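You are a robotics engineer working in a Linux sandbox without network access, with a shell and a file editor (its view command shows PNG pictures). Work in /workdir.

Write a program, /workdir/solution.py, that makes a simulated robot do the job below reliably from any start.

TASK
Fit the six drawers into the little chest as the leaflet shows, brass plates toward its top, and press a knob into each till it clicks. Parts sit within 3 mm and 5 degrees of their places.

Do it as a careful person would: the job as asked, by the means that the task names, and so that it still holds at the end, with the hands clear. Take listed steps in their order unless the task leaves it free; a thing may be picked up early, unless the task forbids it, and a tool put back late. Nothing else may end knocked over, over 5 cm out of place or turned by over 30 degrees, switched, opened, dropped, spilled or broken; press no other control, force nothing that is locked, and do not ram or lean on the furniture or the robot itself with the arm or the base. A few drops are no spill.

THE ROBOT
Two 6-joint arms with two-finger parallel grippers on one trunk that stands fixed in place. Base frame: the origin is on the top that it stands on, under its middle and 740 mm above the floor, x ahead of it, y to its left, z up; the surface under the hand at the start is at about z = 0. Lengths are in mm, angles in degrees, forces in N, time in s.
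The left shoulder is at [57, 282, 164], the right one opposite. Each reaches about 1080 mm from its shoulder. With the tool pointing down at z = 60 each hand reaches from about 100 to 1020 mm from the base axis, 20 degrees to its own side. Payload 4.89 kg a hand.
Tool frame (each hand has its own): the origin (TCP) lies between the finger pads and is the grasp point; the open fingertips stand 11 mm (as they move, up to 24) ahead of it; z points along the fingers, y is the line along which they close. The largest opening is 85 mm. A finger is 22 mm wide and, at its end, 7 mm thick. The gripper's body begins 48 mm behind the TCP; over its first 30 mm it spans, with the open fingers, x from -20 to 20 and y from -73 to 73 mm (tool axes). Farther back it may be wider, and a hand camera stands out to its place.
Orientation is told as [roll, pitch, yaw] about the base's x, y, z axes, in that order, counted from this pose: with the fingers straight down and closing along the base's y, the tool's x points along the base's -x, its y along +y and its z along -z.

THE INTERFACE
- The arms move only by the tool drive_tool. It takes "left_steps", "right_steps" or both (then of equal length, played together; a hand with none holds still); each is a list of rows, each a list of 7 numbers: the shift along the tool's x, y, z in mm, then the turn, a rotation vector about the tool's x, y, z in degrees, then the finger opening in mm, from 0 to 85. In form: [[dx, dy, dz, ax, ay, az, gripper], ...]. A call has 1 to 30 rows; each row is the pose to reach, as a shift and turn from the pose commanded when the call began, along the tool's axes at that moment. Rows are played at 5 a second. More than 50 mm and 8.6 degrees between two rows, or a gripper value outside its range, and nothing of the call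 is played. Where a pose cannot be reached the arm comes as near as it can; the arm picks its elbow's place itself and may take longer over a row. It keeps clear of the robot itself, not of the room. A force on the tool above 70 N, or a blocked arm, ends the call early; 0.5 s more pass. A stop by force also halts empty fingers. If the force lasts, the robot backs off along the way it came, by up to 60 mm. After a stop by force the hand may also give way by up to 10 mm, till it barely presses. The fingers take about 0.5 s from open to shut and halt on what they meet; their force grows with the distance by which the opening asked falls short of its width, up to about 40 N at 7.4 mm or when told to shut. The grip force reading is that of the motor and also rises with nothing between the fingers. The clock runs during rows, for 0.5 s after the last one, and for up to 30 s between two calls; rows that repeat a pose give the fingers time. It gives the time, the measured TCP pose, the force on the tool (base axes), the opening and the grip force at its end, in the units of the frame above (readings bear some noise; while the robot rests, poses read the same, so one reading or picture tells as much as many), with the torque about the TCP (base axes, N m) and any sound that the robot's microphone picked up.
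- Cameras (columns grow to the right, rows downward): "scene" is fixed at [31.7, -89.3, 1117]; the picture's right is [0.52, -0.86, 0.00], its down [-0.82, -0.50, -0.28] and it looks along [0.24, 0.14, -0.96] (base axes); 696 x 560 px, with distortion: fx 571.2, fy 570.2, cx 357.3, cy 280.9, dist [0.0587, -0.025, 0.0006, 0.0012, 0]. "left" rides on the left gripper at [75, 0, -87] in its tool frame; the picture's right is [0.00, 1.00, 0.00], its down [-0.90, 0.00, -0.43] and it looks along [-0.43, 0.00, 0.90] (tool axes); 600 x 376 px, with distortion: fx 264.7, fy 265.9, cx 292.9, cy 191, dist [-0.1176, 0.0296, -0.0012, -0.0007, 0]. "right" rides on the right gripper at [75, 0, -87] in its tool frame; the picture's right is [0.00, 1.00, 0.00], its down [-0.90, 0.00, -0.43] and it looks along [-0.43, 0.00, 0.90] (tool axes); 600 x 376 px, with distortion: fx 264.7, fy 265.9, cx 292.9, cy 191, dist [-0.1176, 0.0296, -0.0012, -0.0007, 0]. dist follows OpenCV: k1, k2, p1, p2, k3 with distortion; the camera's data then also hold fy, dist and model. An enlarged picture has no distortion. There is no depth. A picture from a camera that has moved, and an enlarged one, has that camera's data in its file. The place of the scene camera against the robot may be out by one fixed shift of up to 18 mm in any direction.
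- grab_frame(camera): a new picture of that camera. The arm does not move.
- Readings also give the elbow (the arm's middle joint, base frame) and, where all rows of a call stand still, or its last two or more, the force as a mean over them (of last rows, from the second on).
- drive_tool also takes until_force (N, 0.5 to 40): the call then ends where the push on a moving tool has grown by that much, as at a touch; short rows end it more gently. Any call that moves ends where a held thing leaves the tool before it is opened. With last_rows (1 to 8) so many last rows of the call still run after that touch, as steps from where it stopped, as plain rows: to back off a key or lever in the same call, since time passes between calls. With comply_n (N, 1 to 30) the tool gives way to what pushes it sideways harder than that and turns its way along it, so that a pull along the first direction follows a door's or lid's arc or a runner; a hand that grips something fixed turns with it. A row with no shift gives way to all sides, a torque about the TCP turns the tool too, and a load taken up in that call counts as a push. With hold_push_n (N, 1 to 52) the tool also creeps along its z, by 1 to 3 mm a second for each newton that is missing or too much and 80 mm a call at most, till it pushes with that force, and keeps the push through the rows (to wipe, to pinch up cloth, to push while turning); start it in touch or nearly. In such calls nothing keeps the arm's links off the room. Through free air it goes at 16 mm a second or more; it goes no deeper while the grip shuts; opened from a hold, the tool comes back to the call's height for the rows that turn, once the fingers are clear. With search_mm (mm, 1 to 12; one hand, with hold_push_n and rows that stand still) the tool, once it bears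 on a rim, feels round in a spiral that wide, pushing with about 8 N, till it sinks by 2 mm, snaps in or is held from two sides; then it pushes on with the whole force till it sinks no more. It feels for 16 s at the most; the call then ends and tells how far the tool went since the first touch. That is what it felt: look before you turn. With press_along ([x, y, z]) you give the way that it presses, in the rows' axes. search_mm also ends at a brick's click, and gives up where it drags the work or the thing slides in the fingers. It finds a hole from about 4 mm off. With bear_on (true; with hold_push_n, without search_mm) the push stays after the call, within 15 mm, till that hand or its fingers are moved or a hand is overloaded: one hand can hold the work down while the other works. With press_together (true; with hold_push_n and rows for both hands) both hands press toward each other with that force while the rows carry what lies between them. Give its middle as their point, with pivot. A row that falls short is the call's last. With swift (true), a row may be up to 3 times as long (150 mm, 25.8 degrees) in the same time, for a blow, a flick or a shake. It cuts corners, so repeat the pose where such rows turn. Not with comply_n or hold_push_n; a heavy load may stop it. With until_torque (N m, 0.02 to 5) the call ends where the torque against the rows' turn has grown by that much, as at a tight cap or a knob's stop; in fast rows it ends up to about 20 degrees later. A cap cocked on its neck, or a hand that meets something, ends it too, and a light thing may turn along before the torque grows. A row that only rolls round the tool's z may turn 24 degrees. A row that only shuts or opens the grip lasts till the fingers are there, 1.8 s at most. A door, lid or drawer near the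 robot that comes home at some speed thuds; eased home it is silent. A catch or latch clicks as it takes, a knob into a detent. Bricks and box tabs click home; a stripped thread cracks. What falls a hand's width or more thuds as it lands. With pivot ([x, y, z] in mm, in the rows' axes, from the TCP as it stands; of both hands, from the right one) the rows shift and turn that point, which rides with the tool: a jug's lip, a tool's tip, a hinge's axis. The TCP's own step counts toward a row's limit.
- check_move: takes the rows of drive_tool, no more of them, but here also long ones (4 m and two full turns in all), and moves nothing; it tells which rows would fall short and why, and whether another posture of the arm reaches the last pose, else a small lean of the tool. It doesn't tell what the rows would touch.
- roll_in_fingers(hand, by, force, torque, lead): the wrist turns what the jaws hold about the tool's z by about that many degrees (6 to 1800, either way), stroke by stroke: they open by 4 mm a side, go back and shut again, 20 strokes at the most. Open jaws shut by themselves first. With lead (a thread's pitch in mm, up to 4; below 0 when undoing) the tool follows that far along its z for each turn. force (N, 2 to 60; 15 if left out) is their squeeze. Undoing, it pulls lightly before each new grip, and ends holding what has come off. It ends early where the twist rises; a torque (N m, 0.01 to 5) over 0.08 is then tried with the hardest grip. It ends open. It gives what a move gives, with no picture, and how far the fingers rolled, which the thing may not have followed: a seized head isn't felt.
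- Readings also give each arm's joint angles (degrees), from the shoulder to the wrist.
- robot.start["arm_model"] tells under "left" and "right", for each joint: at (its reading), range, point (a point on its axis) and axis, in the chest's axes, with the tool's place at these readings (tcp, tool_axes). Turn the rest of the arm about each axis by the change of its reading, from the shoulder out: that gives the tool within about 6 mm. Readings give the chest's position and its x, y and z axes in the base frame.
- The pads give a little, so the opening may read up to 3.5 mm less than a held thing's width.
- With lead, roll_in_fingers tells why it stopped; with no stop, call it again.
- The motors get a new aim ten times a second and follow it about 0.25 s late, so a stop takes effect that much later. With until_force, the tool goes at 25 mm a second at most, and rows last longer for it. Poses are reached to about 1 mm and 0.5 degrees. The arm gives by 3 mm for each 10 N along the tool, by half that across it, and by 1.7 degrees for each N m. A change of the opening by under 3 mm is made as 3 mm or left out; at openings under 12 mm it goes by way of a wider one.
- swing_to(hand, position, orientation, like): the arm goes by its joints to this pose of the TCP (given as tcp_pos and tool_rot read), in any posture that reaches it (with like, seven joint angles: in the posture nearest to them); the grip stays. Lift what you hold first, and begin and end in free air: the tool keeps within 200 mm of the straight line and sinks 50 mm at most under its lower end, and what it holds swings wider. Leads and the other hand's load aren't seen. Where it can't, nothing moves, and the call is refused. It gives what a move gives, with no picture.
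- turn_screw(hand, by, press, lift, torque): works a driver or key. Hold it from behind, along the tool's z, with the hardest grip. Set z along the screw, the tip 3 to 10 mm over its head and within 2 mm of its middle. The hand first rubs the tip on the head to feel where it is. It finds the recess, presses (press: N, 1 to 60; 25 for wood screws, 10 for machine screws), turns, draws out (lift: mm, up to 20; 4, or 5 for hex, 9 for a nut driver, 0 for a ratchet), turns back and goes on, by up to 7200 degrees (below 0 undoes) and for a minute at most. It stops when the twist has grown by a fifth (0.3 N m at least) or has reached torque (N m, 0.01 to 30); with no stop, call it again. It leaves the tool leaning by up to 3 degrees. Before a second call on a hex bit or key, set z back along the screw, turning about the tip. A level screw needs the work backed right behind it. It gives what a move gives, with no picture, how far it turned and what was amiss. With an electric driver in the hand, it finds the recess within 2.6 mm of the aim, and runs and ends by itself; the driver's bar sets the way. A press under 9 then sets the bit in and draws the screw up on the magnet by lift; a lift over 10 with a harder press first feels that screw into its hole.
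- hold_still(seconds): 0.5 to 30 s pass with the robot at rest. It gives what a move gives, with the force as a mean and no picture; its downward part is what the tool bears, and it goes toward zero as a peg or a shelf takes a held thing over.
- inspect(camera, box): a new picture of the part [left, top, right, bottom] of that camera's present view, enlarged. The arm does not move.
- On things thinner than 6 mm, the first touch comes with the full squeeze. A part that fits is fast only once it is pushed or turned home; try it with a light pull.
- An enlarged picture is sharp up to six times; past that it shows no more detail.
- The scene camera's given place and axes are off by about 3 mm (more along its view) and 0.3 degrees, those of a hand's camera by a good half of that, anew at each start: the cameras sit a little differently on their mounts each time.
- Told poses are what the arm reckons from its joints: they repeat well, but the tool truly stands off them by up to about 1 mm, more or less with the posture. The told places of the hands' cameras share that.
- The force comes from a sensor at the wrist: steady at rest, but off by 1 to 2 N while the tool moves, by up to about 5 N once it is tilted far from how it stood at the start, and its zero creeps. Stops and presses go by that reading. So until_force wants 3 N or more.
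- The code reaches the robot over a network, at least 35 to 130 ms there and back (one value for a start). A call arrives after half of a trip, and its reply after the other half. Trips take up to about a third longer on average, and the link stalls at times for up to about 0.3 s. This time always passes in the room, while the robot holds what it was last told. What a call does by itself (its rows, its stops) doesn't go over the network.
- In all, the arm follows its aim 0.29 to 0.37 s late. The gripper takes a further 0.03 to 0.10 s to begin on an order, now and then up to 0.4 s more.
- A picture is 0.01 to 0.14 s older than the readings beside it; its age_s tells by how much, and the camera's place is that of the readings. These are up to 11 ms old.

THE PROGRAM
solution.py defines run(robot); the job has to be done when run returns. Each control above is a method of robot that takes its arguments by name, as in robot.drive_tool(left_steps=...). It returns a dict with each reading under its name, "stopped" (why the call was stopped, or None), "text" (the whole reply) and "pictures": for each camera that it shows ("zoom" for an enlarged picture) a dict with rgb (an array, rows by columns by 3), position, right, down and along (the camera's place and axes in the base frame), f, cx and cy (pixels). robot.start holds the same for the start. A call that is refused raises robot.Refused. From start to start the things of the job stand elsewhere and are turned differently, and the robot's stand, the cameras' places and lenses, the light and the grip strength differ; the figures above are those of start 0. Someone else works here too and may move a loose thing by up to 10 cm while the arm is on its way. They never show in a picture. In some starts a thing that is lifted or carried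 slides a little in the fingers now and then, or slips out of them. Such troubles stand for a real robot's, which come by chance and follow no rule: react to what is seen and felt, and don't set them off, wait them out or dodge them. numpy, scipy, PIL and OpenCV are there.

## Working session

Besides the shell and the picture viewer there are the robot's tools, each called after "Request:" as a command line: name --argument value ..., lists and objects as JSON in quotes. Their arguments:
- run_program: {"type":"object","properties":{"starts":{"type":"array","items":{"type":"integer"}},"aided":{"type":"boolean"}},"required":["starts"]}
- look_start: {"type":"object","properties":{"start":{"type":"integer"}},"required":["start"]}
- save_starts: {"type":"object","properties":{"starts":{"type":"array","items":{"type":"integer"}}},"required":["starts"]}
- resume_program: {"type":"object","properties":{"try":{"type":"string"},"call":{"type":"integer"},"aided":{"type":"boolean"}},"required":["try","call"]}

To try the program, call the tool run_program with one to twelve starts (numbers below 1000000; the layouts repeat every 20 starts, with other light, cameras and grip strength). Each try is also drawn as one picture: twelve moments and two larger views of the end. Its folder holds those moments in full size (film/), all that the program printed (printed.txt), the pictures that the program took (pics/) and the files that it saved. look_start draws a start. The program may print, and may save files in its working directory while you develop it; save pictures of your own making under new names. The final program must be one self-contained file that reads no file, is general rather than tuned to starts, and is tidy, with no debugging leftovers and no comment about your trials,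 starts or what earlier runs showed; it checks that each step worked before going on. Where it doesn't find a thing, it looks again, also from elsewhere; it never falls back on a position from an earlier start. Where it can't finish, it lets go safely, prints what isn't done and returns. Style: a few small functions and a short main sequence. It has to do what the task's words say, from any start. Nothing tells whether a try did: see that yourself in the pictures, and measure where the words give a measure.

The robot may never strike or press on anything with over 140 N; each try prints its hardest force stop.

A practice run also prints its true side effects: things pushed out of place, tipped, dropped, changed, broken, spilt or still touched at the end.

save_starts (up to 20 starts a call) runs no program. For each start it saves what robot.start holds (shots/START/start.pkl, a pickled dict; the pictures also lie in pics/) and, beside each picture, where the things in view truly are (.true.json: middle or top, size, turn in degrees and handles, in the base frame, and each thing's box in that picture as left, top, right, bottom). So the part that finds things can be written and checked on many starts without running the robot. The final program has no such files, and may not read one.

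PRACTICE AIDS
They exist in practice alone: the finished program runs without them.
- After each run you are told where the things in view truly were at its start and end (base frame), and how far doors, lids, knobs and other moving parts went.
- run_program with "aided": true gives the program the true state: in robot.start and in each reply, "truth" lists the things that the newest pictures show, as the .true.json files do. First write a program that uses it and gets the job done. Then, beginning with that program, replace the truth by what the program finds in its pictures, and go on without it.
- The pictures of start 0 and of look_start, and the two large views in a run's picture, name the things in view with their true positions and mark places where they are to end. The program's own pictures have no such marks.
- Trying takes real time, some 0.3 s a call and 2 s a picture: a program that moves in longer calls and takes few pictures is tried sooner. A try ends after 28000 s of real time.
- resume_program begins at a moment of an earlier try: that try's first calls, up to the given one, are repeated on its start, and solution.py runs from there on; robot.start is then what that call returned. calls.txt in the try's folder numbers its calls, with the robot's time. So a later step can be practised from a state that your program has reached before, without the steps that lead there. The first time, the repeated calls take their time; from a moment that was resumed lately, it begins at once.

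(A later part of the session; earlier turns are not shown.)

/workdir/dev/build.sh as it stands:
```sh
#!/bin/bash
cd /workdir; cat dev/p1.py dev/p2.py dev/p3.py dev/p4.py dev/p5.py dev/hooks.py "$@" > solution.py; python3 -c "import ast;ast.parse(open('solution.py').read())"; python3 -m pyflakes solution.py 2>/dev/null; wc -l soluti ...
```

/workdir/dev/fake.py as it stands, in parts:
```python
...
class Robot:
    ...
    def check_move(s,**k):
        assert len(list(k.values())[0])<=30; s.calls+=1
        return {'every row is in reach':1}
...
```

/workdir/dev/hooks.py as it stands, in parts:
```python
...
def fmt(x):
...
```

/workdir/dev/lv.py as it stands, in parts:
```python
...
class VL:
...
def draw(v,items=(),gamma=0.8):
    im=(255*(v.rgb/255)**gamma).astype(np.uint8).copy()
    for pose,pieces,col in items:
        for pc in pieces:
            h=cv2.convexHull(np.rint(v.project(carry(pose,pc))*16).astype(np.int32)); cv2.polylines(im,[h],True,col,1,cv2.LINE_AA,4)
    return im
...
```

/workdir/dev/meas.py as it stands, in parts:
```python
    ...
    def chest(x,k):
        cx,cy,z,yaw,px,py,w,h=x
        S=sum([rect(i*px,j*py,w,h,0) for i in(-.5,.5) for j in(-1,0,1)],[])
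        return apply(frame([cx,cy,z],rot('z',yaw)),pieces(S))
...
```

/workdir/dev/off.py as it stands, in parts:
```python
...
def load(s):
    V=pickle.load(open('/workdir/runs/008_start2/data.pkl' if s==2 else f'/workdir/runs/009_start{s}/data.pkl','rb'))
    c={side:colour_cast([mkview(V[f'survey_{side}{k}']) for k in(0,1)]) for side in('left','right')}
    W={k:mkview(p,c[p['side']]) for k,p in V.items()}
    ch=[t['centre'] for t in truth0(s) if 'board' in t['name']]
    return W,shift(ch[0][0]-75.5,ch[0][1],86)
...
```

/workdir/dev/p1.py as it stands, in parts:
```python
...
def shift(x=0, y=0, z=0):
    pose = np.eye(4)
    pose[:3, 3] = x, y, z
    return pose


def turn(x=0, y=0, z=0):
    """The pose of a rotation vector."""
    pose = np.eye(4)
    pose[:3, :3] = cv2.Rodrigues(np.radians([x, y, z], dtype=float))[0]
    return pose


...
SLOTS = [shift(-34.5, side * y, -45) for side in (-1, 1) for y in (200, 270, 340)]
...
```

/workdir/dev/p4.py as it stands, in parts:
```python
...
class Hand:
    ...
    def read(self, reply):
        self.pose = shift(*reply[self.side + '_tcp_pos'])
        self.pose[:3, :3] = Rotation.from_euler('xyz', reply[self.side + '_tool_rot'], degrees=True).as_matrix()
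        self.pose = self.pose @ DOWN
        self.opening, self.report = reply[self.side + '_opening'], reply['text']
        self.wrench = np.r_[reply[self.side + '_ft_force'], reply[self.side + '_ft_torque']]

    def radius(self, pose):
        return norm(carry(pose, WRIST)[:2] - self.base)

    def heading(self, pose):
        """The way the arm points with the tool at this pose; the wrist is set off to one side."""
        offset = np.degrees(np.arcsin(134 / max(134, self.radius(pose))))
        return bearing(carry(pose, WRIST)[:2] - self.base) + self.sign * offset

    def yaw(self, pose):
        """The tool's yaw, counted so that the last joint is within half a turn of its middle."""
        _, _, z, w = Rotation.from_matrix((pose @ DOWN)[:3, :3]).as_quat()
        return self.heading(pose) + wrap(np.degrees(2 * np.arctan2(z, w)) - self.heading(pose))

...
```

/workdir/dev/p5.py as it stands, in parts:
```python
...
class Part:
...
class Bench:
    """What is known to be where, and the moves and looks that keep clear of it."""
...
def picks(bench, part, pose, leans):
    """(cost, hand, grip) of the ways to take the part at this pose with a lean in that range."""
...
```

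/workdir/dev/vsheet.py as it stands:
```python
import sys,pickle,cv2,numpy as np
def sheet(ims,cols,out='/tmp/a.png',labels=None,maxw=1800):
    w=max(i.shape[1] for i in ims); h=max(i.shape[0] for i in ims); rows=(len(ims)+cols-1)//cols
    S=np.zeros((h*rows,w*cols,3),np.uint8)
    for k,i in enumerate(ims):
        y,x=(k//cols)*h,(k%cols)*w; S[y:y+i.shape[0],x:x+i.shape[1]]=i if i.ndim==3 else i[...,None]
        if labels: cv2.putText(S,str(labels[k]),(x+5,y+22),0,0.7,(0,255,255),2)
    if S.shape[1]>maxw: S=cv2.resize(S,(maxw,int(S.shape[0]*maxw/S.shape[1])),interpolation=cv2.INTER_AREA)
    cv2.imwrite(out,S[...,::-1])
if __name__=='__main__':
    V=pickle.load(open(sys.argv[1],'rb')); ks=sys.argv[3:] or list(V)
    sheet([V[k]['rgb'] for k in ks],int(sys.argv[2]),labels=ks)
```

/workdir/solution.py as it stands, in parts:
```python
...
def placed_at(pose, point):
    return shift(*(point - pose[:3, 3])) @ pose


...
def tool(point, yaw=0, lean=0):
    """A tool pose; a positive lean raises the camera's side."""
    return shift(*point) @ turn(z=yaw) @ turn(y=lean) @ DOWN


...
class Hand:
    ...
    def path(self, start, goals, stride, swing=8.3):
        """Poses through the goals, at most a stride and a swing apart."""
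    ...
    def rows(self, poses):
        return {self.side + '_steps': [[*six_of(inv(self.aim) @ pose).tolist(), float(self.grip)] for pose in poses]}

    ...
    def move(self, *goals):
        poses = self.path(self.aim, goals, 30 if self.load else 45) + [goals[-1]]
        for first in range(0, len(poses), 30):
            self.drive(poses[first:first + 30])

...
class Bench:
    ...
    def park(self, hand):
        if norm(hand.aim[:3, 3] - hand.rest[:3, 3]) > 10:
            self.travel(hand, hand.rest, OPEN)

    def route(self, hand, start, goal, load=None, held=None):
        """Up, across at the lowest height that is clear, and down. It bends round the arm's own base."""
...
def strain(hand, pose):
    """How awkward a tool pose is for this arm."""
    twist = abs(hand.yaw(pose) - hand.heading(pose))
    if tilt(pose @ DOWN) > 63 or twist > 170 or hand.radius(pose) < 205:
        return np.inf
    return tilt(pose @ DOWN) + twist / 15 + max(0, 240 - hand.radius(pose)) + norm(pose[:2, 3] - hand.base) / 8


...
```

View /tmp/a.png

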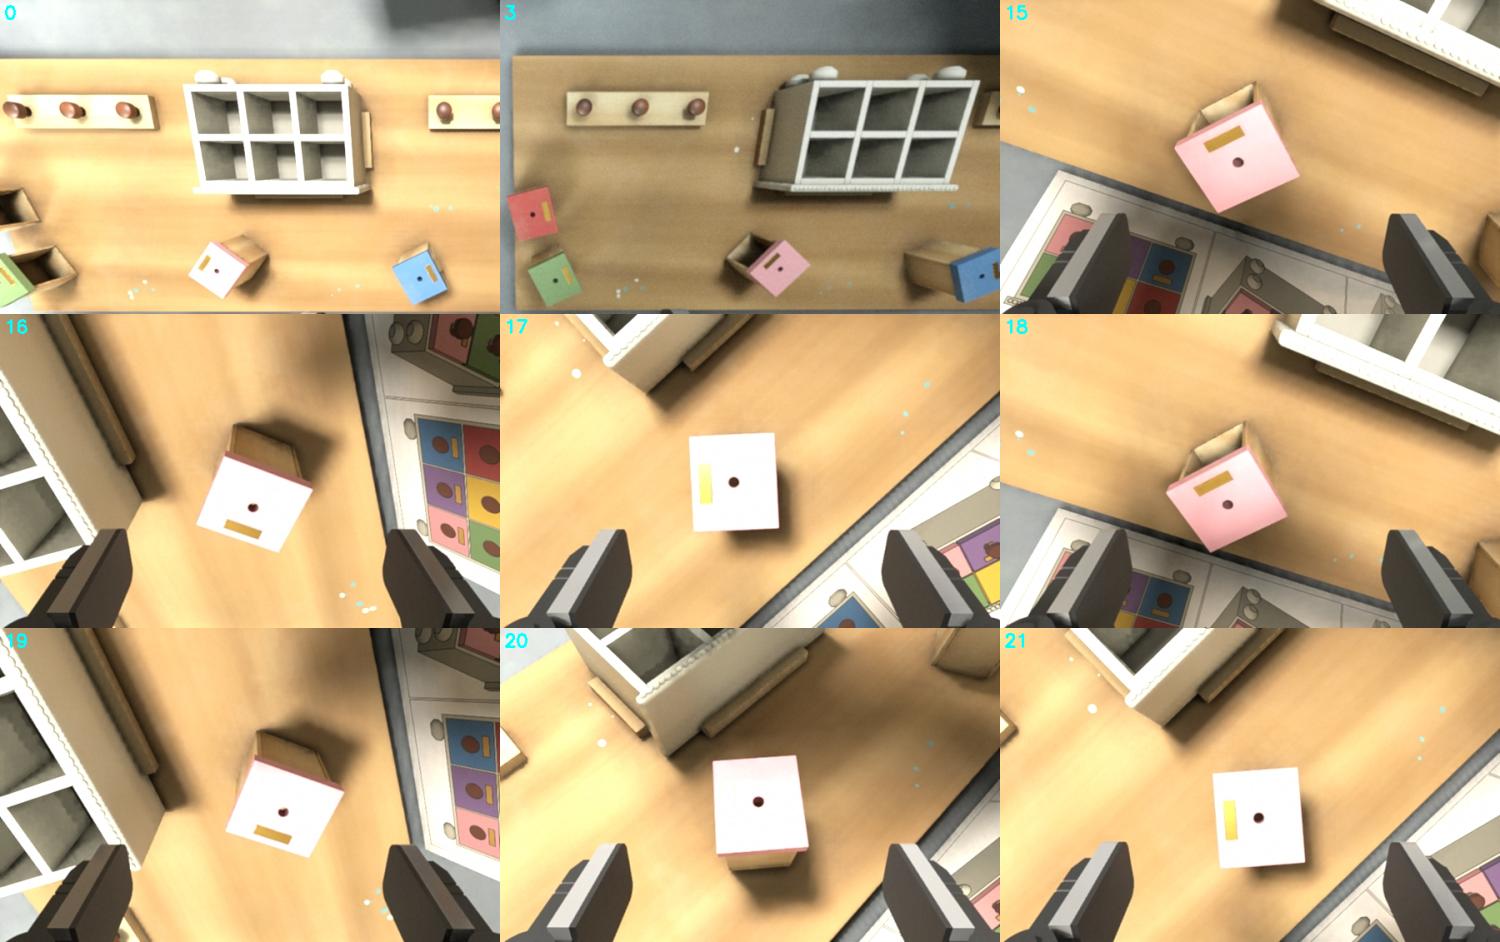

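```bash
cd /workdir && grep -h '^#' runs/010_start105/log.txt | cut -c1-170 | sed -n '17,42p' | grep -v found; echo; grep -h '^#' runs/010_start108/log.txt | cut -c1-170 | grep -A14 SETBACK | grep -v found;  grep -h '^#' runs/010_start108/log.txt | cut -c1-170 | grep  ' red ' | tail -22
```

```text
# cell [-0.65 0.26 -0.03 0.00 0.00 0.17] 0.98 v28
# load purple [0.38 0.18 0.41 -0.02 -0.01 -0.10] 0.98 0 0 v29
# aimed [1.2 -0.28 65.0 -0.00 -0.22 0.04] [1.4 -0.29 -7.0] v29
# seen purple [-0.52 0.26 0.63 -0.01 0.08 0.33] 0.98 v30
# plan blue left 51 0 0 122.6 <[382.2 108.4 93.4] yaw 45 tilt 0> <[222.7 84.5 118.4] yaw -90 tilt 0> <[222.7 84.5 95.7 0.00 0.00 0.04]> v30
# hover blue [-0.09 0.10 0.36 0.05 -0.00 0.12] 0.98 v31
# SETBACK blue a part slipped out of the fingers v31
# examine blue [397.5 38.3 65.0] 2 <[404.2 31.1 40.0] tilt 88 to 13 xz 1.00> 0.81 v37
# examine blue [397.5 38.3 65.0] 3 <[404.3 31.2 40.0] tilt 88 to 13 xz 1.00> 0.74 v38
# examine blue [397.5 38.3 65.0] 4 <[404.4 31.2 40.5] tilt 87 to 13 xz 1.00> 0.76 v39
# examine pink [392.2 -37.5 65.0] 2 <[390.0 -25.4 87.6 0.08 0.33 -79.5]> 0.91 v41
# examine red [387.5 -262.2 65.0] 2 <[385.5 -264.5 87.6 0.46 0.43 -112.3]> 0.93 v43
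# examine yellow [415.7 274.8 65.0] 2 <[412.2 276.2 86.8 -0.27 -0.10 175.8]> 0.91 v45
# examine green [423.8 -356.6 65.0] 2 <[419.3 -353.3 87.7 0.36 -0.00 -146.4]> 0.94 v47
# examine blue [397.7 38.6 65.0] 2 <[404.4 31.2 40.1] tilt 88 to 13 xz 1.00> 0.81 v53
# examine blue [397.7 38.6 65.0] 3 <[404.4 31.2 40.1] tilt 87 to 13 xz 1.00> 0.74 v54
# examine blue [397.7 38.6 65.0] 4 <[404.4 31.1 40.2] tilt 87 to 13 xz 1.00> 0.76 v55
# examine pink [392.6 -37.6 65.0] 2 <[389.7 -25.4 87.8 0.03 0.39 -79.4]> 0.92 v57
# examine red [387.3 -262.4 65.0] 2 <[385.2 -264.3 87.5 0.33 0.29 -112.3]> 0.93 v59
# examine yellow [416.0 274.7 65.0] 2 <[412.2 276.2 86.7 -0.36 -0.14 175.8]> 0.92 v61
# examine green [423.6 -356.5 65.0] 2 <[419.2 -353.3 87.8 0.33 0.07 -146.4]> 0.93 v63
# examine blue [397.5 38.6 65.0] 2 <[404.6 31.2 40.3] tilt 88 to 13 xz 1.00> 0.81 v69

# SETBACK blue a part slipped out of the fingers v28
# examine blue [371.3 167.6 65.0] 2 <[370.6 172.3 87.6 0.13 -0.02 -84.3]> 0.87 v34
# examine pink [415.3 61.9 65.0] 2 <[412.8 71.9 87.1 0.02 0.32 -108.9]> 0.87 v36
# examine red [264.7 -279.8 65.0] 2 <[267.5 -280.1 87.9 -0.39 -0.04 174.1]> 0.91 v38
# examine yellow [423.3 278.6 65.0] 2 <[419.9 279.7 86.9 -0.58 0.21 121.8]> 0.82 v40
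# examine green [322.6 -406.4 65.0] 2 <[325.6 -400.1 87.6 -0.03 0.02 43.5]> 0.93 v42
# plan blue left 51 0 0 118.7 <[370.6 172.3 94.2] yaw 6 tilt 0> <[222.9 85.3 118.6] yaw 90 tilt 0> <[222.9 85.3 96.0 0.00 0.00 -0.11]> v42
# hover blue [-0.07 -0.02 -0.14 -0.00 0.01 0.10] 0.98 v43
# load blue [-0.11 0.16 0.29 -0.34 0.27 0.01] 0.84 0 0 v45
# cell [0.25 -1.2 0.01 0.00 0.00 0.04] 0.98 v45
# load blue [0.22 -0.07 0.01 0.11 -0.13 -0.06] 0.97 0 0 v46
# aimed [-0.32 -0.12 65.0 0.07 -0.26 -0.08] [0.00 -0.04 -7.0] v46
# seen blue [0.36 -0.61 0.44 -0.24 0.03 -0.10] 0.98 v47
# plan pink left 51 0 0 144.5 <[412.8 71.9 93.8] yaw -19 tilt 0> <[222.7 -33.7 118.6] yaw 90 tilt 0> <[222.7 -33.7 96.0 0.00 0.00 -0.11]> v47
--
# SETBACK red stopped in row 4 (right hand): the held thing left the tool; the commanded pose is now the measured one v58
# examine red [196.3 -278.5 65.0] 2 <[189.5 -279.6 54.9] tilt 73 to 179 xz -0.96> 0.59 v64
# examine green [322.5 -406.5 65.0] 2 <[325.9 -400.0 87.5 -0.09 -0.01 43.3]> 0.94 v66
# plan red right 57 100 0 129.2 <[199.1 -279.6 62.7] yaw -0 tilt 27>v <[331.7 -244.4 50.8] yaw 0 tilt 10>v <[324.9 -244.4 40.5] tilt 90 to 180 xz -1.00> v66
# hover red [-0.79 -0.16 -0.54 -0.37 0.62 0.83] 0.47 v67
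# SETBACK red a part is not where it was v67
# examine red [196.3 -278.5 65.0] 2 <[194.0 -279.1 54.6] tilt 84 to -180 xz -1.00> 0.83 v73
# examine green [322.5 -406.4 65.0] 2 <[325.7 -400.1 87.2 -0.14 0.03 43.3]> 0.95 v75
# plan red right 51 90 40 122.1 <[253.0 -278.6 61.4] yaw 0 tilt 6>v <[382.9 -244.4 53.1] yaw 0 tilt 0> <[324.9 -244.4 40.5] tilt 90 to 180 xz -1.00> v75
# hover red [0.19 -0.17 0.14 -0.15 0.12 -0.24] 0.91 v76
# load red [-1.1 -0.08 -0.03 -0.38 -0.12 -0.11] 0.68 -25 -6 v77
# examine red [325.4 -244.2 41.4] 2 <[327.6 -243.9 41.6] tilt 87 to 180 xz -1.00> 0.85 v79
# examine red [325.4 -244.2 41.4] 3 <[327.5 -243.9 41.6] tilt 87 to 180 xz -1.00> 0.83 v80
# plan red right 57 90 0 84.8 <[333.0 -244.0 51.8] yaw -0 tilt 3>v <[329.9 -244.4 50.9] yaw 0 tilt 0> <[324.9 -244.4 40.5] tilt 90 to 180 xz -1.00> v80
# hover red [-0.01 -0.04 0.06 0.10 0.16 0.34] 0.87 v81
# load red [0.17 -0.68 -2.0 -0.29 -0.79 0.05] 0.64 -25 -6 v82
# examine red [325.2 -244.5 41.1] 2 <[326.5 -244.4 41.3] tilt 87 to 180 xz -1.00> 0.86 v84
# examine red [325.2 -244.5 41.1] 3 <[326.3 -244.5 41.5] tilt 87 to 180 xz -1.00> 0.82 v85
# plan red right 57 90 0 84.4 <[331.7 -244.5 51.7] yaw -0 tilt 3>v <[329.9 -244.4 50.9] yaw 0 tilt 0> <[324.9 -244.4 40.5] tilt 90 to 180 xz -1.00> v85
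# examine red [324.9 -244.8 41.3] 2 <[326.5 -244.2 41.1] tilt 87 to 180 xz -1.00> 0.86 v89
# examine red [324.9 -244.8 41.3] 3 <[326.2 -244.2 41.3] tilt 87 to 180 xz -1.00> 0.83 v90
# plan red right 57 90 0 84.5 <[331.7 -244.3 51.5] yaw -0 tilt 3>v <[329.9 -244.4 50.9] yaw 0 tilt 0> <[324.9 -244.4 40.5] tilt 90 to 180 xz -1.00> v90
# hover red [-0.46 0.16 0.01 0.06 0.24 0.29] 0.88 v91
# load red [-0.23 -0.63 -1.2 0.04 -0.76 -0.22] 0.64 -25 -6 v92
# examine red [325.4 -244.8 41.6] 2 <[326.8 -244.5 41.1] tilt 87 to 180 xz -1.00> 0.84 v94
# examine red [325.4 -244.8 41.6] 3 <[326.6 -244.6 41.4] tilt 87 to 180 xz -1.00> 0.82 v95
# plan red right 57 90 0 84.4 <[332.1 -244.8 51.6] yaw -0 tilt 3>v <[329.9 -244.4 50.9] yaw 0 tilt 0> <[324.9 -244.4 40.5] tilt 90 to 180 xz -1.00> v95
# hover red [-0.34 -0.03 0.03 0.09 -0.08 0.33] 0.87 v96
# load red [-0.15 -0.62 -0.39 0.06 -0.61 -0.28] 0.67 -25 -6 v97
# examine red [325.2 -244.2 41.5] 2 <[327.2 -243.9 41.6] tilt 87 to 180 xz -1.00> 0.85 v99
# examine red [325.2 -244.2 41.5] 3 <[327.1 -244.0 41.8] tilt 87 to 180 xz -1.00> 0.84 v100
# plan red right 57 90 0 84.7 <[332.6 -244.1 52.0] yaw -0 tilt 3>v <[329.9 -244.4 50.9] yaw 0 tilt 0> <[324.9 -244.4 40.5] tilt 90 to 180 xz -1.00> v100
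# hover red [0.10 0.11 0.07 0.04 0.13 0.26] 0.83 v101
# load red [-0.15 -0.73 -0.56 0.05 -0.56 -0.32] 0.67 -25 -6 v102
# examine red [325.3 -244.3 41.1] 2 <[326.9 -243.9 41.4] tilt 87 to 180 xz -1.00> 0.85 v104
# examine red [325.3 -244.3 41.1] 3 <[326.8 -243.9 41.4] tilt 87 to 180 xz -1.00> 0.83 v105
# plan red right 57 90 0 84.7 <[332.3 -244.0 51.6] yaw -0 tilt 3>v <[329.9 -244.4 50.9] yaw 0 tilt 0> <[324.9 -244.4 40.5] tilt 90 to 180 xz -1.00> v105
# hover red [-0.45 0.17 -0.04 -0.00 0.05 0.32] 0.88 v106
# load red [-1.00 -0.42 0.14 0.27 0.07 -0.38] 0.64 -25 -6 v107
# examine red [325.1 -244.7 42.1] 2 <[327.2 -244.3 41.1] tilt 87 to 180 xz -1.00> 0.86 v109
# examine red [325.1 -244.7 42.1] 3 <[327.0 -244.4 41.4] tilt 87 to 180 xz -1.00> 0.82 v110
```

View /workdir/runs/010_start105/film.png

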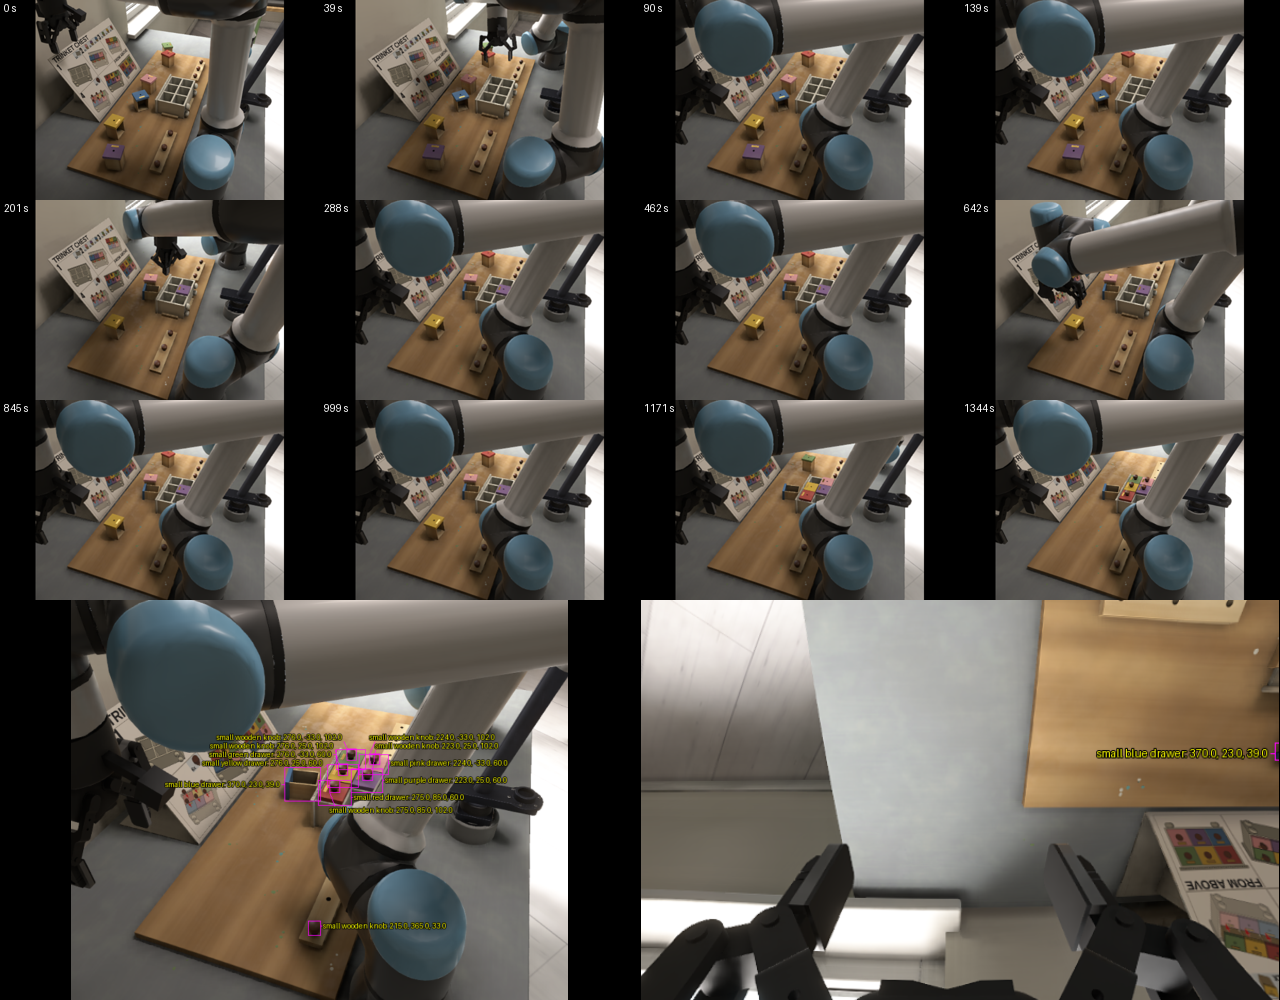

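```bash
cd /workdir && python3 -c "
exec(open('dev/lv.py').read().replace('__main__','x'))
V=VL('100'); v=V[10]
import glob
ims=[cv2.resize(draw(v)[::-1,::-1],None,fx=1.5,fy=1.5,interpolation=cv2.INTER_CUBIC)]
sheet(ims,1)
print(sorted(glob.glob('/workdir/runs/00[2-5]*/pics/*'))[:30])
"; ls /workdir /tmp/*.png
```

```text
['/workdir/runs/002_start0/pics/000_left.json', '/workdir/runs/002_start0/pics/000_left.png', '/workdir/runs/002_start0/pics/000_right.json', '/workdir/runs/002_start0/pics/000_right.png', '/workdir/runs/002_start0/pics/000_scene.json', '/workdir/runs/002_start0/pics/000_scene.png', '/workdir/runs/002_start0/pics/003_zoom.json', '/workdir/runs/002_start0/pics/003_zoom.png', '/workdir/runs/002_start0/pics/006_zoom.json', '/workdir/runs/002_start0/pics/006_zoom.png', '/workdir/runs/002_start0/pics/008_zoom.json', '/workdir/runs/002_start0/pics/008_zoom.png', '/workdir/runs/002_start0/pics/010_zoom.json', '/workdir/runs/002_start0/pics/010_zoom.png', '/workdir/runs/002_start0/pics/011_scene.json', '/workdir/runs/002_start0/pics/011_scene.png', '/workdir/runs/003_start0/pics/000_left.json', '/workdir/runs/003_start0/pics/000_left.png', '/workdir/runs/003_start0/pics/000_right.json', '/workdir/runs/003_start0/pics/000_right.png', '/workdir/runs/003_start0/pics/000_scene.json', '/workdir/runs/003_start0/pics/000_scene.png', '/workdir/runs/003_start0/pics/003_zoom.json', '/workdir/runs/003_start0/pics/003_zoom.png', '/workdir/runs/003_start0/pics/007_zoom.json', '/workdir/runs/003_start0/pics/007_zoom.png', '/workdir/runs/003_start0/pics/011_zoom.json', '/workdir/runs/003_start0/pics/011_zoom.png', '/workdir/runs/003_start0/pics/014_zoom.json', '/workdir/runs/003_start0/pics/014_zoom.png']
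/tmp/a.png
/tmp/sheet0.png
/tmp/sheet1.png
/tmp/sheet2.png
/tmp/sheet3.png
/tmp/sheet4.png

/workdir:
dev
pics
runs
shots
solution.py
start0
```

View /tmp/a.png

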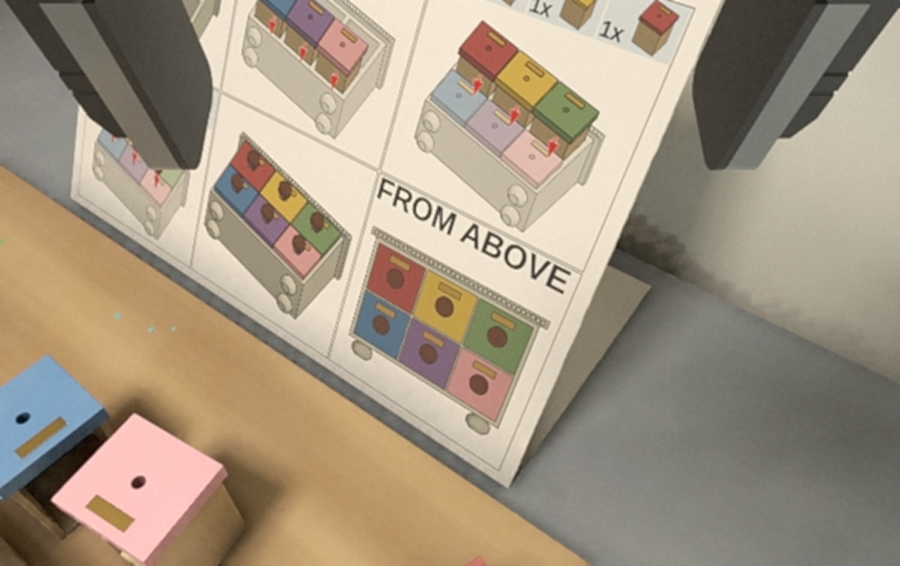

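```bash
cd /workdir && sed -n '/^class Robot/,/^robot=Robot/p' dev/fake.py > /tmp/rb.py && cat > /tmp/t.py <<'EOF'
exec(open('/workdir/dev/lv.py').read().replace('__main__','x'))
start=pickle.load(open('/workdir/shots/8/start.pkl','rb'))
exec(open('/tmp/rb.py').read())
b=Bench(robot); b.chest=shift(249.5,25.5,86); b.sheet=shift(548,-107,61)@turn(y=-63)
red=Part('red',shift(326.5,-244.2,41.1)@turn(z=180)@turn(y=87)); print(fmt(red.pose))
b.loose=[red,Part('green',shift(325.7,-400,87)@turn(z=43))]+[Part('knob',b.chest@s) for s in SLOTS]
for c,h,g in picks(b,red,red.pose,(-63,63)): print(round(c),h.side,g.width,g.lean,g.cost,fmt(red.pose@g.pose),round(h.radius(red.pose@g.pose)),round(h.yaw(red.pose@g.pose)-h.heading(red.pose@g.pose)))
EOF
python3 /tmp/t.py; cat runs/010_start108/calls.txt | sed -n '300,312p' | cut -c1-260; grep -c check_move runs/010_start108/calls.txt; python3 -c "
import pickle; s=pickle.load(open('/workdir/shots/8/start.pkl','rb')); import pprint; pprint.pprint(s['arm_model']['right'],width=200)"
```

```text
<[326.5 -244.2 41.1] tilt 87 to 180 xz -1.00>
72 right 57 60 0 <[326.7 -244.2 50.2] yaw 0 tilt 27>v 236 -14
82 right 57 -60 0 <[326.7 -244.2 50.2] yaw -180 tilt 27>v 236 166
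90 right 57 55 0 <[326.0 -244.2 49.7] yaw 0 tilt 32>v 223 -15
100 right 57 -55 0 <[326.0 -244.2 49.7] yaw -180 tilt 32>v 223 165
107 right 57 50 0 <[325.2 -244.2 49.2] yaw 0 tilt 37>v 213 -17
115 right 57 -50 0 <[325.2 -244.2 49.2] yaw -180 tilt 37>v 213 163
121 left 57 60 0 <[326.7 -244.2 50.2] yaw 0 tilt 27>v 682 65
124 left 57 -60 0 <[326.7 -244.2 50.2] yaw -180 tilt 27>v 682 -115
126 left 57 55 0 <[326.0 -244.2 49.7] yaw 0 tilt 32>v 678 67
129 left 57 -55 0 <[326.0 -244.2 49.7] yaw -180 tilt 32>v 678 -113
132 left 57 50 0 <[325.2 -244.2 49.2] yaw 0 tilt 37>v 675 68
134 left 57 -50 0 <[325.2 -244.2 49.2] yaw -180 tilt 37>v 675 -112
139 left 57 -45 0 <[324.5 -244.2 48.6] yaw -180 tilt 42>v 672 -110
144 left 57 -40 0 <[323.8 -244.2 48.0] yaw -180 tilt 47>v 670 -109
148 left 57 -35 0 <[323.3 -244.2 47.3] yaw -180 tilt 52>v 668 -108
153 left 57 -30 0 <[322.7 -244.2 46.5] yaw -180 tilt 57>v 667 -107
185 left 57 -25 0 <[322.3 -244.2 45.7] yaw -180 tilt 62>v 666 -106
193 left 57 -30 40 <[318.1 -244.2 49.5] yaw -180 tilt 57>v 666 -106
221 left 57 -25 40 <[317.4 -244.2 48.3] yaw -180 tilt 62>v 666 -105
300 433.8 s inspect
301 436.6 s drive_tool
302 439.4 s drive_tool
303 439.4 s inspect
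304 439.5 s inspect
305 442.4 s drive_tool
306 442.5 s check_move
307 446.8 s drive_tool
308 446.9 s inspect
309 447.0 s check_move
310 448.9 s drive_tool
311 448.9 s inspect
312 454.4 s drive_tool
430
{'at': [-0.04, -2.01, 0.0, 96.65, 94.66, 89.97, -0.08],
 'axis': [[0.0, 0.0, 1.0], [0.0007, 1.0, 0.0], [0.0, 0.0, 0.0], [0.0007, 1.0, 0.0], [-0.0007, -1.0, 0.0], [-1.0, 0.0007, -0.0002], [0.0002, 0.0005, -1.0]],
 'point': [[60.0, -420.0, 0.0], [60.1, -282.0, 0.0], [60.1, -282.0, 0.0], [45.1, -413.0, 424.8], [435.8, -413.2, 393.0], [435.9, -286.2, 393.0], [535.9, -286.3, 293.1]],
 'range': [[-170.0, 170.0], [-95.0, 112.0], [0.0, 0.0], [2.0, 164.0], [-66.0, 273.0], [-170.0, 170.0], [-175.0, 175.0]],
 'slides': [False, False, False, False, False, False, False],
 'tcp': [535.9, -286.2, 151.0],
 'tool_axes': [[-1.0, -0.0008, -0.0002], [-0.0008, 1.0, 0.0005], [0.0002, 0.0005, -1.0]]}
```

```bash
cd /workdir && cp solution.py /tmp/sol_v1.py && cat > /tmp/reach.py <<'EOF'


def run(robot):
    b = Bench(robot)
    for h in b.hands: h.move(placed_at(h.aim, [*h.aim[:2, 3], 400]))
    for h in b.hands: b.park(h)
    out = []
    hand = b.hands[0]
    for x, y in product((200, 330, 450), (-300, -50, 200, 450, 650)):
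        for yaw, lean in product(range(0, 360, 45), (-60, -45, -30, 0, 30, 45, 60)):
            pose = tool((x, y, 50), yaw, lean)
            if strain(hand, pose) == np.inf and hand.radius(pose) < 150: continue
            way = b.route(hand, hand.aim, pose @ shift(z=-50)) + [pose]
            try: r = robot.check_move(**hand.rows(hand.path(hand.aim, way, 2000, 80)))
            except robot.Refused as e: r = dict(text=str(e))
            out.append((x, y, yaw, lean, strain(hand, pose), hand.radius(pose), hand.yaw(pose) - hand.heading(pose), r['text']))
    pickle.dump(out, open('reach.pkl', 'wb'))
EOF
dev/build.sh /tmp/reach.py
```

```text
1292 solution.py
```

Request:
run_program --starts '[108]'

```text
start 108: the program ran to its end; ended at 90 s after 798 calls; force stops 0; side effects: none; picture: runs/011_start108/film.png
truly, at the start (base frame, mm): small red drawer middle [268.0, -281.0, 51.0], turned 84.0 degrees; small yellow drawer middle [420.0, 279.0, 51.0], turned 32.0 degrees; small green drawer middle [326.0, -401.0, 51.0], turned -46.0 degrees; small blue drawer middle [370.0, 176.0, 51.0], turned -175.0 degrees; small purple drawer middle [362.0, 420.0, 51.0], turned 172.0 degrees; small pink drawer middle [413.0, 71.0, 51.0], turned 161.0 degrees; small wooden knob middle [215.0, 225.0, 33.0], turned -90.0 degrees; small wooden knob middle [215.0, 295.0, 33.0], turned -90.0 degrees; small wooden knob middle [215.0, 365.0, 33.0], turned -90.0 degrees; small wooden knob middle [215.0, -175.0, 33.0], turned -90.0 degrees; small wooden knob middle [215.0, -245.0, 33.0], turned -90.0 degrees; small wooden knob middle [215.0, -315.0, 33.0], turned -90.0 degrees; chest leaflet middle [610.0, 25.0, 133.0], turned -90.0 degrees
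truly, at the end (base frame, mm): small red drawer middle [268.0, -281.0, 51.0], turned 84.0 degrees; small yellow drawer middle [420.0, 279.0, 51.0], turned 32.0 degrees; small green drawer middle [326.0, -401.0, 51.0], turned -46.0 degrees; small blue drawer middle [370.0, 176.0, 51.0], turned -175.0 degrees; small purple drawer middle [362.0, 420.0, 51.0], turned 172.0 degrees; small pink drawer middle [413.0, 71.0, 51.0], turned 161.0 degrees; small wooden knob middle [215.0, 225.0, 33.0], turned -90.0 degrees; small wooden knob middle [215.0, 295.0, 33.0], turned -90.0 degrees; small wooden knob middle [215.0, -175.0, 33.0], turned -90.0 degrees; small wooden knob middle [215.0, -245.0, 33.0], turned -90.0 degrees; small wooden knob middle [215.0, -315.0, 33.0], turned -90.0 degrees
```

```bash
cd /workdir && cp /tmp/sol_v1.py solution.py && cat > /tmp/t.py <<'EOF'
import pickle,re,collections,numpy as np
o=pickle.load(open('/workdir/runs/011_start108/reach.pkl','rb'))
c=collections.Counter(re.sub(r'[-\d.]+','#',r[-1])[:260] for r in o if 'every row is in reach' not in r[-1])
for k,v in c.most_common(5): print(v,repr(k))
D={r[:4]:r for r in o}
for x in (200,330,450):
  print('x',x,'   y=-300 / -50 / 200 / 450 / 650; columns yaw 0..315')
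  for lean in (-60,-45,-30,0,30,45,60):
    s=''
    for y in (-300,-50,200,450,650):
      for yaw in range(0,360,45):
        r=D.get((x,y,yaw,lean))
        s+=' ' if r is None else {(1,1):'.',(1,0):'o',(0,1):'X',(0,0):'-'}[('every row is in reach' in r[-1],bool(r[4]<np.inf))]
      s+=' | '
    print('%4d'%lean,s)
EOF
python3 /tmp/t.py
```

```text
83 'left hand would fall short: row #, #, # (row #: joint # at its end (# is at the shoulder); short by # mm and # degrees; another posture of the arm reaches the last pose)'
25 'left hand would fall short: row #, #, # (row #: joint # at its end (# is at the shoulder); short by # mm and # degrees; no clear posture reaches the last pose from here)'
25 'left hand would fall short: row #, #, # (row #: joint # at its end (# is at the shoulder); short by # mm and # degrees; no clear posture reaches the last pose from here; it does with the tool turned by [#, #, #] degrees about the base axes)'
23 'left hand would fall short: row #, #, # (row #: the arm would meet the other arm; short by # mm and # degrees; no clear posture reaches the last pose from here)'
23 "left hand would fall short: row #, # (row #: the arm would meet the robot's body; short by # mm and # degrees; no clear posture reaches the last pose from here; it does with the tool turned by [#, #, #] degrees about the base axes)"
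x 200    y=-300 / -50 / 200 / 450 / 650; columns yaw 0..315
 -60 XXXXXXXX | XXX-X.X. | XX.oX.   |   XX.X-- | X  ..X-. | 
 -45 XXXXXXXX | XXX-X... | X...X.   |   -X.X-- | X -..X-. | 
 -30 XXXXXXXX | .X.-X... | X...X.-  |   -X.X-  | X--..X-. | 
   0 XXXXXXXX | ...XX... | ....X... |          | .....X-. | 
  30 XXXXXXXX | ...XXX.. | ..- X... | .XX   -X | ....X--. | 
  45 XXXXXXXX | ...XXXX. | ..  X... | ..X-  -X | ....X -. | 
  60 XXXXXXXX | ..XXXXX. | ..  XX.. | ..X-  XX | ....X  . | 
x 330    y=-300 / -50 / 200 / 450 / 650; columns yaw 0..315
 -60 XXXXX..X | .X.-X... | X...-..  |  -...-.X | X ...X.. | 
 -45 XXXXX..X | .X.-X... | X...X..- |  -...o.X | X-...X.. | 
 -30 XXXXX..X | ...-X... | X...X..X | --...o.X | .X...X.. | 
   0 X..XX... | ...-X... | ....X... | .....o.. | .....X.. | 
  30 X..XXXXX | ...-X... | ...XX... | ...X--.. | .....X.. | 
  45 X..XXXXX | ...-XX.. | ...-X... | ...X -.. | ....X-.. | 
  60 X..XXXXX | ...-XX.. | ... X... | ...X -.. | ....X .. | 
x 450    y=-300 / -50 / 200 / 450 / 650; columns yaw 0..315
 -60 XXX-X... | ..X-X... | .X..-..X | -....... | XX...-.. | 
 -45 XXX-X... | ...-X... | ....-..X | X....... | .....-.. | 
 -30 .XX-X... | ...oX... | ....-... | ........ | .....-.. | 
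   0 ...-X... | ...oX... | ....X... | ........ | .....-.. | 
  30 X..-XXXX | ...oX... | ....X... | ........ | .....-.. | 
  45 X..-XXXX | ....X..X | ...XX... | ....X... | .....-.. | 
  60 X..-XXXX | ....X.XX | ...XXX.. | ....-... | ....X-X. | 
```

```bash
cd /workdir && cat > /tmp/t.py <<'EOF'
import pickle,re,collections,numpy as np
o=pickle.load(open('/workdir/runs/011_start108/reach.pkl','rb'))
for r in o:
    if r[4]<np.inf and 'every row is in reach' not in r[-1] and r[0]==330 and r[3] in(0,-45,45): print(r[:4],round(r[5]),round(r[6]),r[-1][26:125].replace('(1 is at the shoulder)',''))
EOF
python3 /tmp/t.py
```

```text
(330, -300, 0, -45) 727 72 : row 2, 3, 4 (row 2: the arm would meet the other arm; short by 165.0 mm and 9.0 degrees; no clear
(330, -300, 0, 0) 769 59 : row 4 (row 4: the arm would meet the other arm; short by 20.0 mm and 0.0 degrees; no clear postur
(330, -300, 0, 45) 844 49 : row 2, 3 (row 2: joint 3 at its end ; short by 52.0 mm and 3.0 degrees; ano
(330, -300, 45, -45) 854 116 : row 3, 4, 5 (row 3: the arm would meet the other arm; short by 146.0 mm and 11.0 degrees; no clea
(330, -300, 90, -45) 931 155 : row 3, 4, 5 (row 3: the arm would meet the other arm; short by 133.0 mm and 15.0 degrees; no clea
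(330, -300, 135, -45) 927 -168 : row 5, 6, 7 (row 5: the arm would meet the other arm; short by 69.0 mm and 100.0 degrees; no clea
(330, -300, 135, 0) 769 -166 : row 4, 5, 6 (row 4: joint 6 at its end ; short by 18.0 mm and 18.0 degrees;
(330, -300, 135, 45) 617 -162 : row 5, 6, 7 (row 5: joint 6 at its end ; short by 12.0 mm and 18.0 degrees;
(330, -300, 180, -45) 844 -131 : row 4, 5, 6 (row 4: joint 3 at its end ; short by 106.0 mm and 116.0 degree
(330, -300, 180, 0) 769 -121 : row 4, 5, 6 (row 4: joint 6 at its end ; short by 56.0 mm and 61.0 degrees;
(330, -300, 180, 45) 727 -108 : row 4, 5, 6 (row 4: joint 6 at its end ; short by 54.0 mm and 60.0 degrees;
(330, -300, 225, 45) 854 -64 : row 4, 5, 6 (row 4: joint 3 at its end ; short by 65.0 mm and 11.0 degrees;
(330, -300, 270, 45) 931 -25 : row 3, 4, 5 (row 3: joint 3 at its end ; short by 159.0 mm and 19.0 degrees
(330, -300, 315, -45) 617 18 : row 4, 5 (row 4: the arm would meet the other arm; short by 103.0 mm and 0.0 degrees; another pos
(330, -300, 315, 45) 927 12 : row 3, 4, 5 (row 3: joint 3 at its end ; short by 151.0 mm and 12.0 degrees
(330, -50, 45, -45) 609 108 : row 4 (row 4: the arm would meet the other arm; short by 9.0 mm and 0.0 degrees; another posture 
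(330, -50, 180, -45) 645 -145 : row 4, 5, 6 (row 4: joint 6 at its end ; short by 22.0 mm and 34.0 degrees;
(330, -50, 180, 0) 542 -134 : row 4, 5, 6 (row 4: joint 6 at its end ; short by 31.0 mm and 48.0 degrees;
(330, -50, 180, 45) 480 -118 : row 4, 5, 6 (row 4: joint 6 at its end ; short by 32.0 mm and 49.0 degrees;
(330, -50, 225, 45) 609 -72 : row 5 (row 5: the arm would meet the other arm; short by 9.0 mm and 0.0 degrees; another posture 
(330, 200, 0, -45) 241 32 : row 4, 5 (row 4: the arm would meet the robot's body; short by 78.0 mm and 0.0 degrees; no clear 
(330, 200, 180, -45) 493 -169 : row 4, 5, 6 (row 4: joint 6 at its end ; short by 6.0 mm and 15.0 degrees; 
(330, 200, 180, 0) 348 -163 : row 4, 5, 6 (row 4: joint 6 at its end ; short by 9.0 mm and 20.0 degrees; 
(330, 200, 180, 45) 241 -148 : row 4, 5, 6 (row 4: joint 6 at its end ; short by 9.0 mm and 22.0 degrees; 
(330, 450, 135, 45) 212 50 : row 5, 6 (row 5: the arm would meet the robot's body; short by 151.0 mm and 0.0 degrees; no clear
(330, 450, 315, -45) 212 -130 : row 4, 5 (row 4: the arm would meet the robot's body; short by 150.0 mm and 0.0 degrees; no clear
(330, 650, 0, -45) 250 -99 : row 5 (row 5: the arm would meet the robot's body; short by 38.0 mm and 0.0 degrees; no clear pos
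(330, 650, 180, 45) 250 81 : row 6 (row 6: the arm would meet the robot's body; short by 38.0 mm and 0.0 degrees; no clear pos
(330, 650, 225, -45) 525 168 : row 5, 6, 7 (row 5: joint 6 at its end ; short by 3.0 mm and 17.0 degrees; 
(330, 650, 225, 0) 355 162 : row 4, 5, 6 (row 4: joint 6 at its end ; short by 4.0 mm and 22.0 degrees; 
```

```bash
cd /workdir && cat runs/010_*/log.txt | grep -o "heard[^']*" | sort | uniq -c; grep -h -A16 '^# aimed' runs/010_start100/log.txt | grep -v '^#' | grep -A2 feel | cut -c1-200 | sed -n 1,30p; grep -B6 -m1 SETBACK runs/010_start105/log.txt | cut -c1-250;  grep -B5 -m2 SETBACK runs/010_start108/log.txt | cut -c1-250
```

```text
     21 heard: snap
      1 heard: thud
  l 214.3 <[222.6 75.4 154.2] yaw -0 tilt 0> err [-0.01 0.51 0.18] F [0.00 0.10 -0.30] o 56.8 feel 
  l 216.8 <[222.8 75.1 107.9] yaw -0 tilt 0> err [0.19 0.21 -0.12] F [-0.40 0.30 -0.20] o 56.8 feel 
  l 218.0 <[222.7 75.1 107.9] yaw -0 tilt 0> err [0.06 0.18 -0.10] F [-0.30 0.30 0.00] o 63.6 
  l 219.3 <[222.2 75.0 163.3] yaw -0 tilt 0> err [-0.29 0.15 0.32] F [-0.10 -0.20 -0.40] o 63.6 
--
  l 228.0 <[369.3 63.1 93.9] yaw -93 tilt 0> err [0.13 0.47 -0.20] F [-0.30 -0.40 0.00] o 69.7 feel 
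  l 229.8 <[369.2 63.1 94.4] yaw -93 tilt 0> err [0.00 0.39 0.34] F [-0.20 -0.20 0.40] o 56.8 
  l 231.2 <[368.8 62.6 159.2] yaw -93 tilt 0> err [-0.37 -0.03 0.10] F [-0.30 -0.40 -0.40] o 56.8 
--
  l 239.4 <[222.0 133.7 154.0] yaw -0 tilt 0> err [0.33 -0.04 0.05] F [0.00 -0.10 -0.40] o 56.8 feel 
  l 241.6 <[221.8 133.6 117.6] yaw -0 tilt 0> err [0.13 -0.14 -0.35] F [0.50 -0.10 0.10] o 56.8 feel 
  l 242.7 <[221.8 133.6 117.5] yaw -0 tilt 0> err [0.11 -0.11 -0.39] F [-0.30 -0.40 0.50] o 63.6 
  l 244.0 <[221.7 132.9 172.9] yaw -0 tilt 0> err [0.16 -0.41 0.08] F [-0.20 -0.20 -0.50] o 63.6 
--
  l 252.1 <[381.8 -11.5 94.8] yaw -263 tilt 0> err [0.33 -0.09 -0.18] F [0.40 0.30 -0.10] o 63.6 feel 
  l 253.9 <[381.7 -11.5 95.2] yaw -263 tilt 0> err [0.18 -0.08 0.25] F [0.10 -0.20 0.40] o 50.7 
  l 255.4 <[381.5 -11.1 159.9] yaw -263 tilt 0> err [0.03 0.31 -0.08] F [0.30 -0.10 -0.90] o 50.7 
--
  l 265.9 <[223.1 16.5 155.8] yaw -90 tilt 0> err [-0.03 -0.33 0.39] F [0.30 0.20 0.30] o 50.7 feel 
  l 268.5 <[223.3 16.4 109.4] yaw -90 tilt 0> err [0.17 -0.43 -0.01] F [0.10 0.00 0.10] o 50.7 feel 
  l 269.8 <[223.3 16.4 109.5] yaw -90 tilt 0> err [0.14 -0.36 0.09] F [-0.10 0.20 0.30] o 58.5 
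  l 271.1 <[223.2 16.8 164.7] yaw -90 tilt 0> err [-0.21 0.16 0.28] F [-0.20 -0.20 -0.30] o 58.5 
--
  l 278.6 <[305.4 323.0 93.8] yaw -116 tilt 0> err [-0.13 -0.20 0.23] F [-0.30 -0.40 0.10] o 69.2 feel 
  l 280.3 <[305.4 323.0 94.1] yaw -116 tilt 0> err [-0.11 -0.16 0.49] F [0.00 -0.20 -0.20] o 56.8 
  l 281.8 <[305.4 322.9 158.3] yaw -116 tilt 0> err [-0.13 -0.30 -0.27] F [0.30 -0.20 -1.0] o 56.8 
--
  l 290.5 <[275.8 75.1 153.8] yaw 0 tilt 0> err [0.28 0.17 0.18] F [0.60 0.10 -0.10] o 56.8 feel 
  l 293.1 <[275.7 74.7 107.5] yaw 0 tilt 0> err [0.18 -0.23 -0.12] F [1.4 0.50 -0.10] o 56.8 feel 
  l 294.2 <[275.7 74.7 107.4] yaw 0 tilt 0> err [0.15 -0.19 -0.20] F [0.40 0.00 0.40] o 63.6 
# hover blue [-0.09 0.10 0.36 0.05 -0.00 0.12] 0.98 v31
  l 193.3 <[382.2 108.7 124.8] yaw 45 tilt 0> err [-0.03 0.42 -0.96] F [0.40 0.90 -0.20] o 63.6 
  l 195.2 <[382.3 108.6 93.4] yaw 45 tilt 0> err [0.09 0.34 -0.36] F [-0.20 0.60 0.20] o 63.6 feel 
  l 196.9 <[382.4 108.6 93.7] yaw 46 tilt 0> err [0.17 0.28 0.00] F [0.30 0.50 0.00] o 50.7 
  l 198.4 <[382.3 108.6 158.4] yaw 46 tilt 0> err [0.09 0.34 -0.36] F [0.40 0.70 -1.2] o 50.7 
  l 201.4 <[289.7 59.6 199.5] yaw -34 tilt 0> err [66.9 35.1 15.1] F [0.30 1.0 -0.80] o 0.0 ['stopped in row 13 (left hand): the held thing left the tool; the commanded pose is now the measured one']
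# SETBACK blue a part slipped out of the fingers v31
# hover blue [-0.13 -0.26 0.23 -0.03 -0.00 0.01] 0.98 v28
  l 177.2 <[369.2 177.2 126.1] yaw 6 tilt 0> err [-0.26 0.37 -0.05] F [0.40 0.10 0.60] o 63.2 
  l 179.2 <[369.5 176.9 93.7] yaw 6 tilt 0> err [0.05 0.07 -0.45] F [0.30 0.20 0.40] o 63.2 feel 
  l 180.8 <[369.4 176.9 94.0] yaw 6 tilt 0> err [-0.06 0.06 -0.08] F [0.30 0.80 0.20] o 50.8 
  l 182.2 <[369.0 176.7 159.1] yaw 5 tilt 0> err [-0.45 -0.13 -0.05] F [0.20 0.10 -0.60] o 0.0 ['stopped in row 4 (left hand): the held thing left the tool; the commanded pose is now the measured one']
# SETBACK blue a part slipped out of the fingers v28
--
# hover red [0.00 -0.09 0.68 -0.09 0.04 -0.26] 0.98 v58
  r 354.6 <[267.5 -279.7 127.6] yaw -96 tilt 0> err [0.05 0.37 0.40] F [0.00 0.60 0.50] o 63.2 
  r 356.5 <[267.6 -279.7 95.1] yaw -96 tilt 0> err [0.12 0.32 -0.10] F [0.10 0.10 -0.20] o 63.2 feel 
  r 358.2 <[267.6 -279.7 95.2] yaw -96 tilt 0> err [0.10 0.27 0.01] F [0.00 -0.10 0.40] o 50.8 
  r 359.9 <[267.6 -280.0 160.1] yaw -96 tilt 0> err [0.12 0.02 -0.10] F [-0.40 0.20 -1.2] o 14.4 ['stopped in row 4 (right hand): the held thing left the tool; the commanded pose is now the measured one']
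# SETBACK red stopped in row 4 (right hand): the held thing left the tool; the commanded pose is now the measured one v58
```

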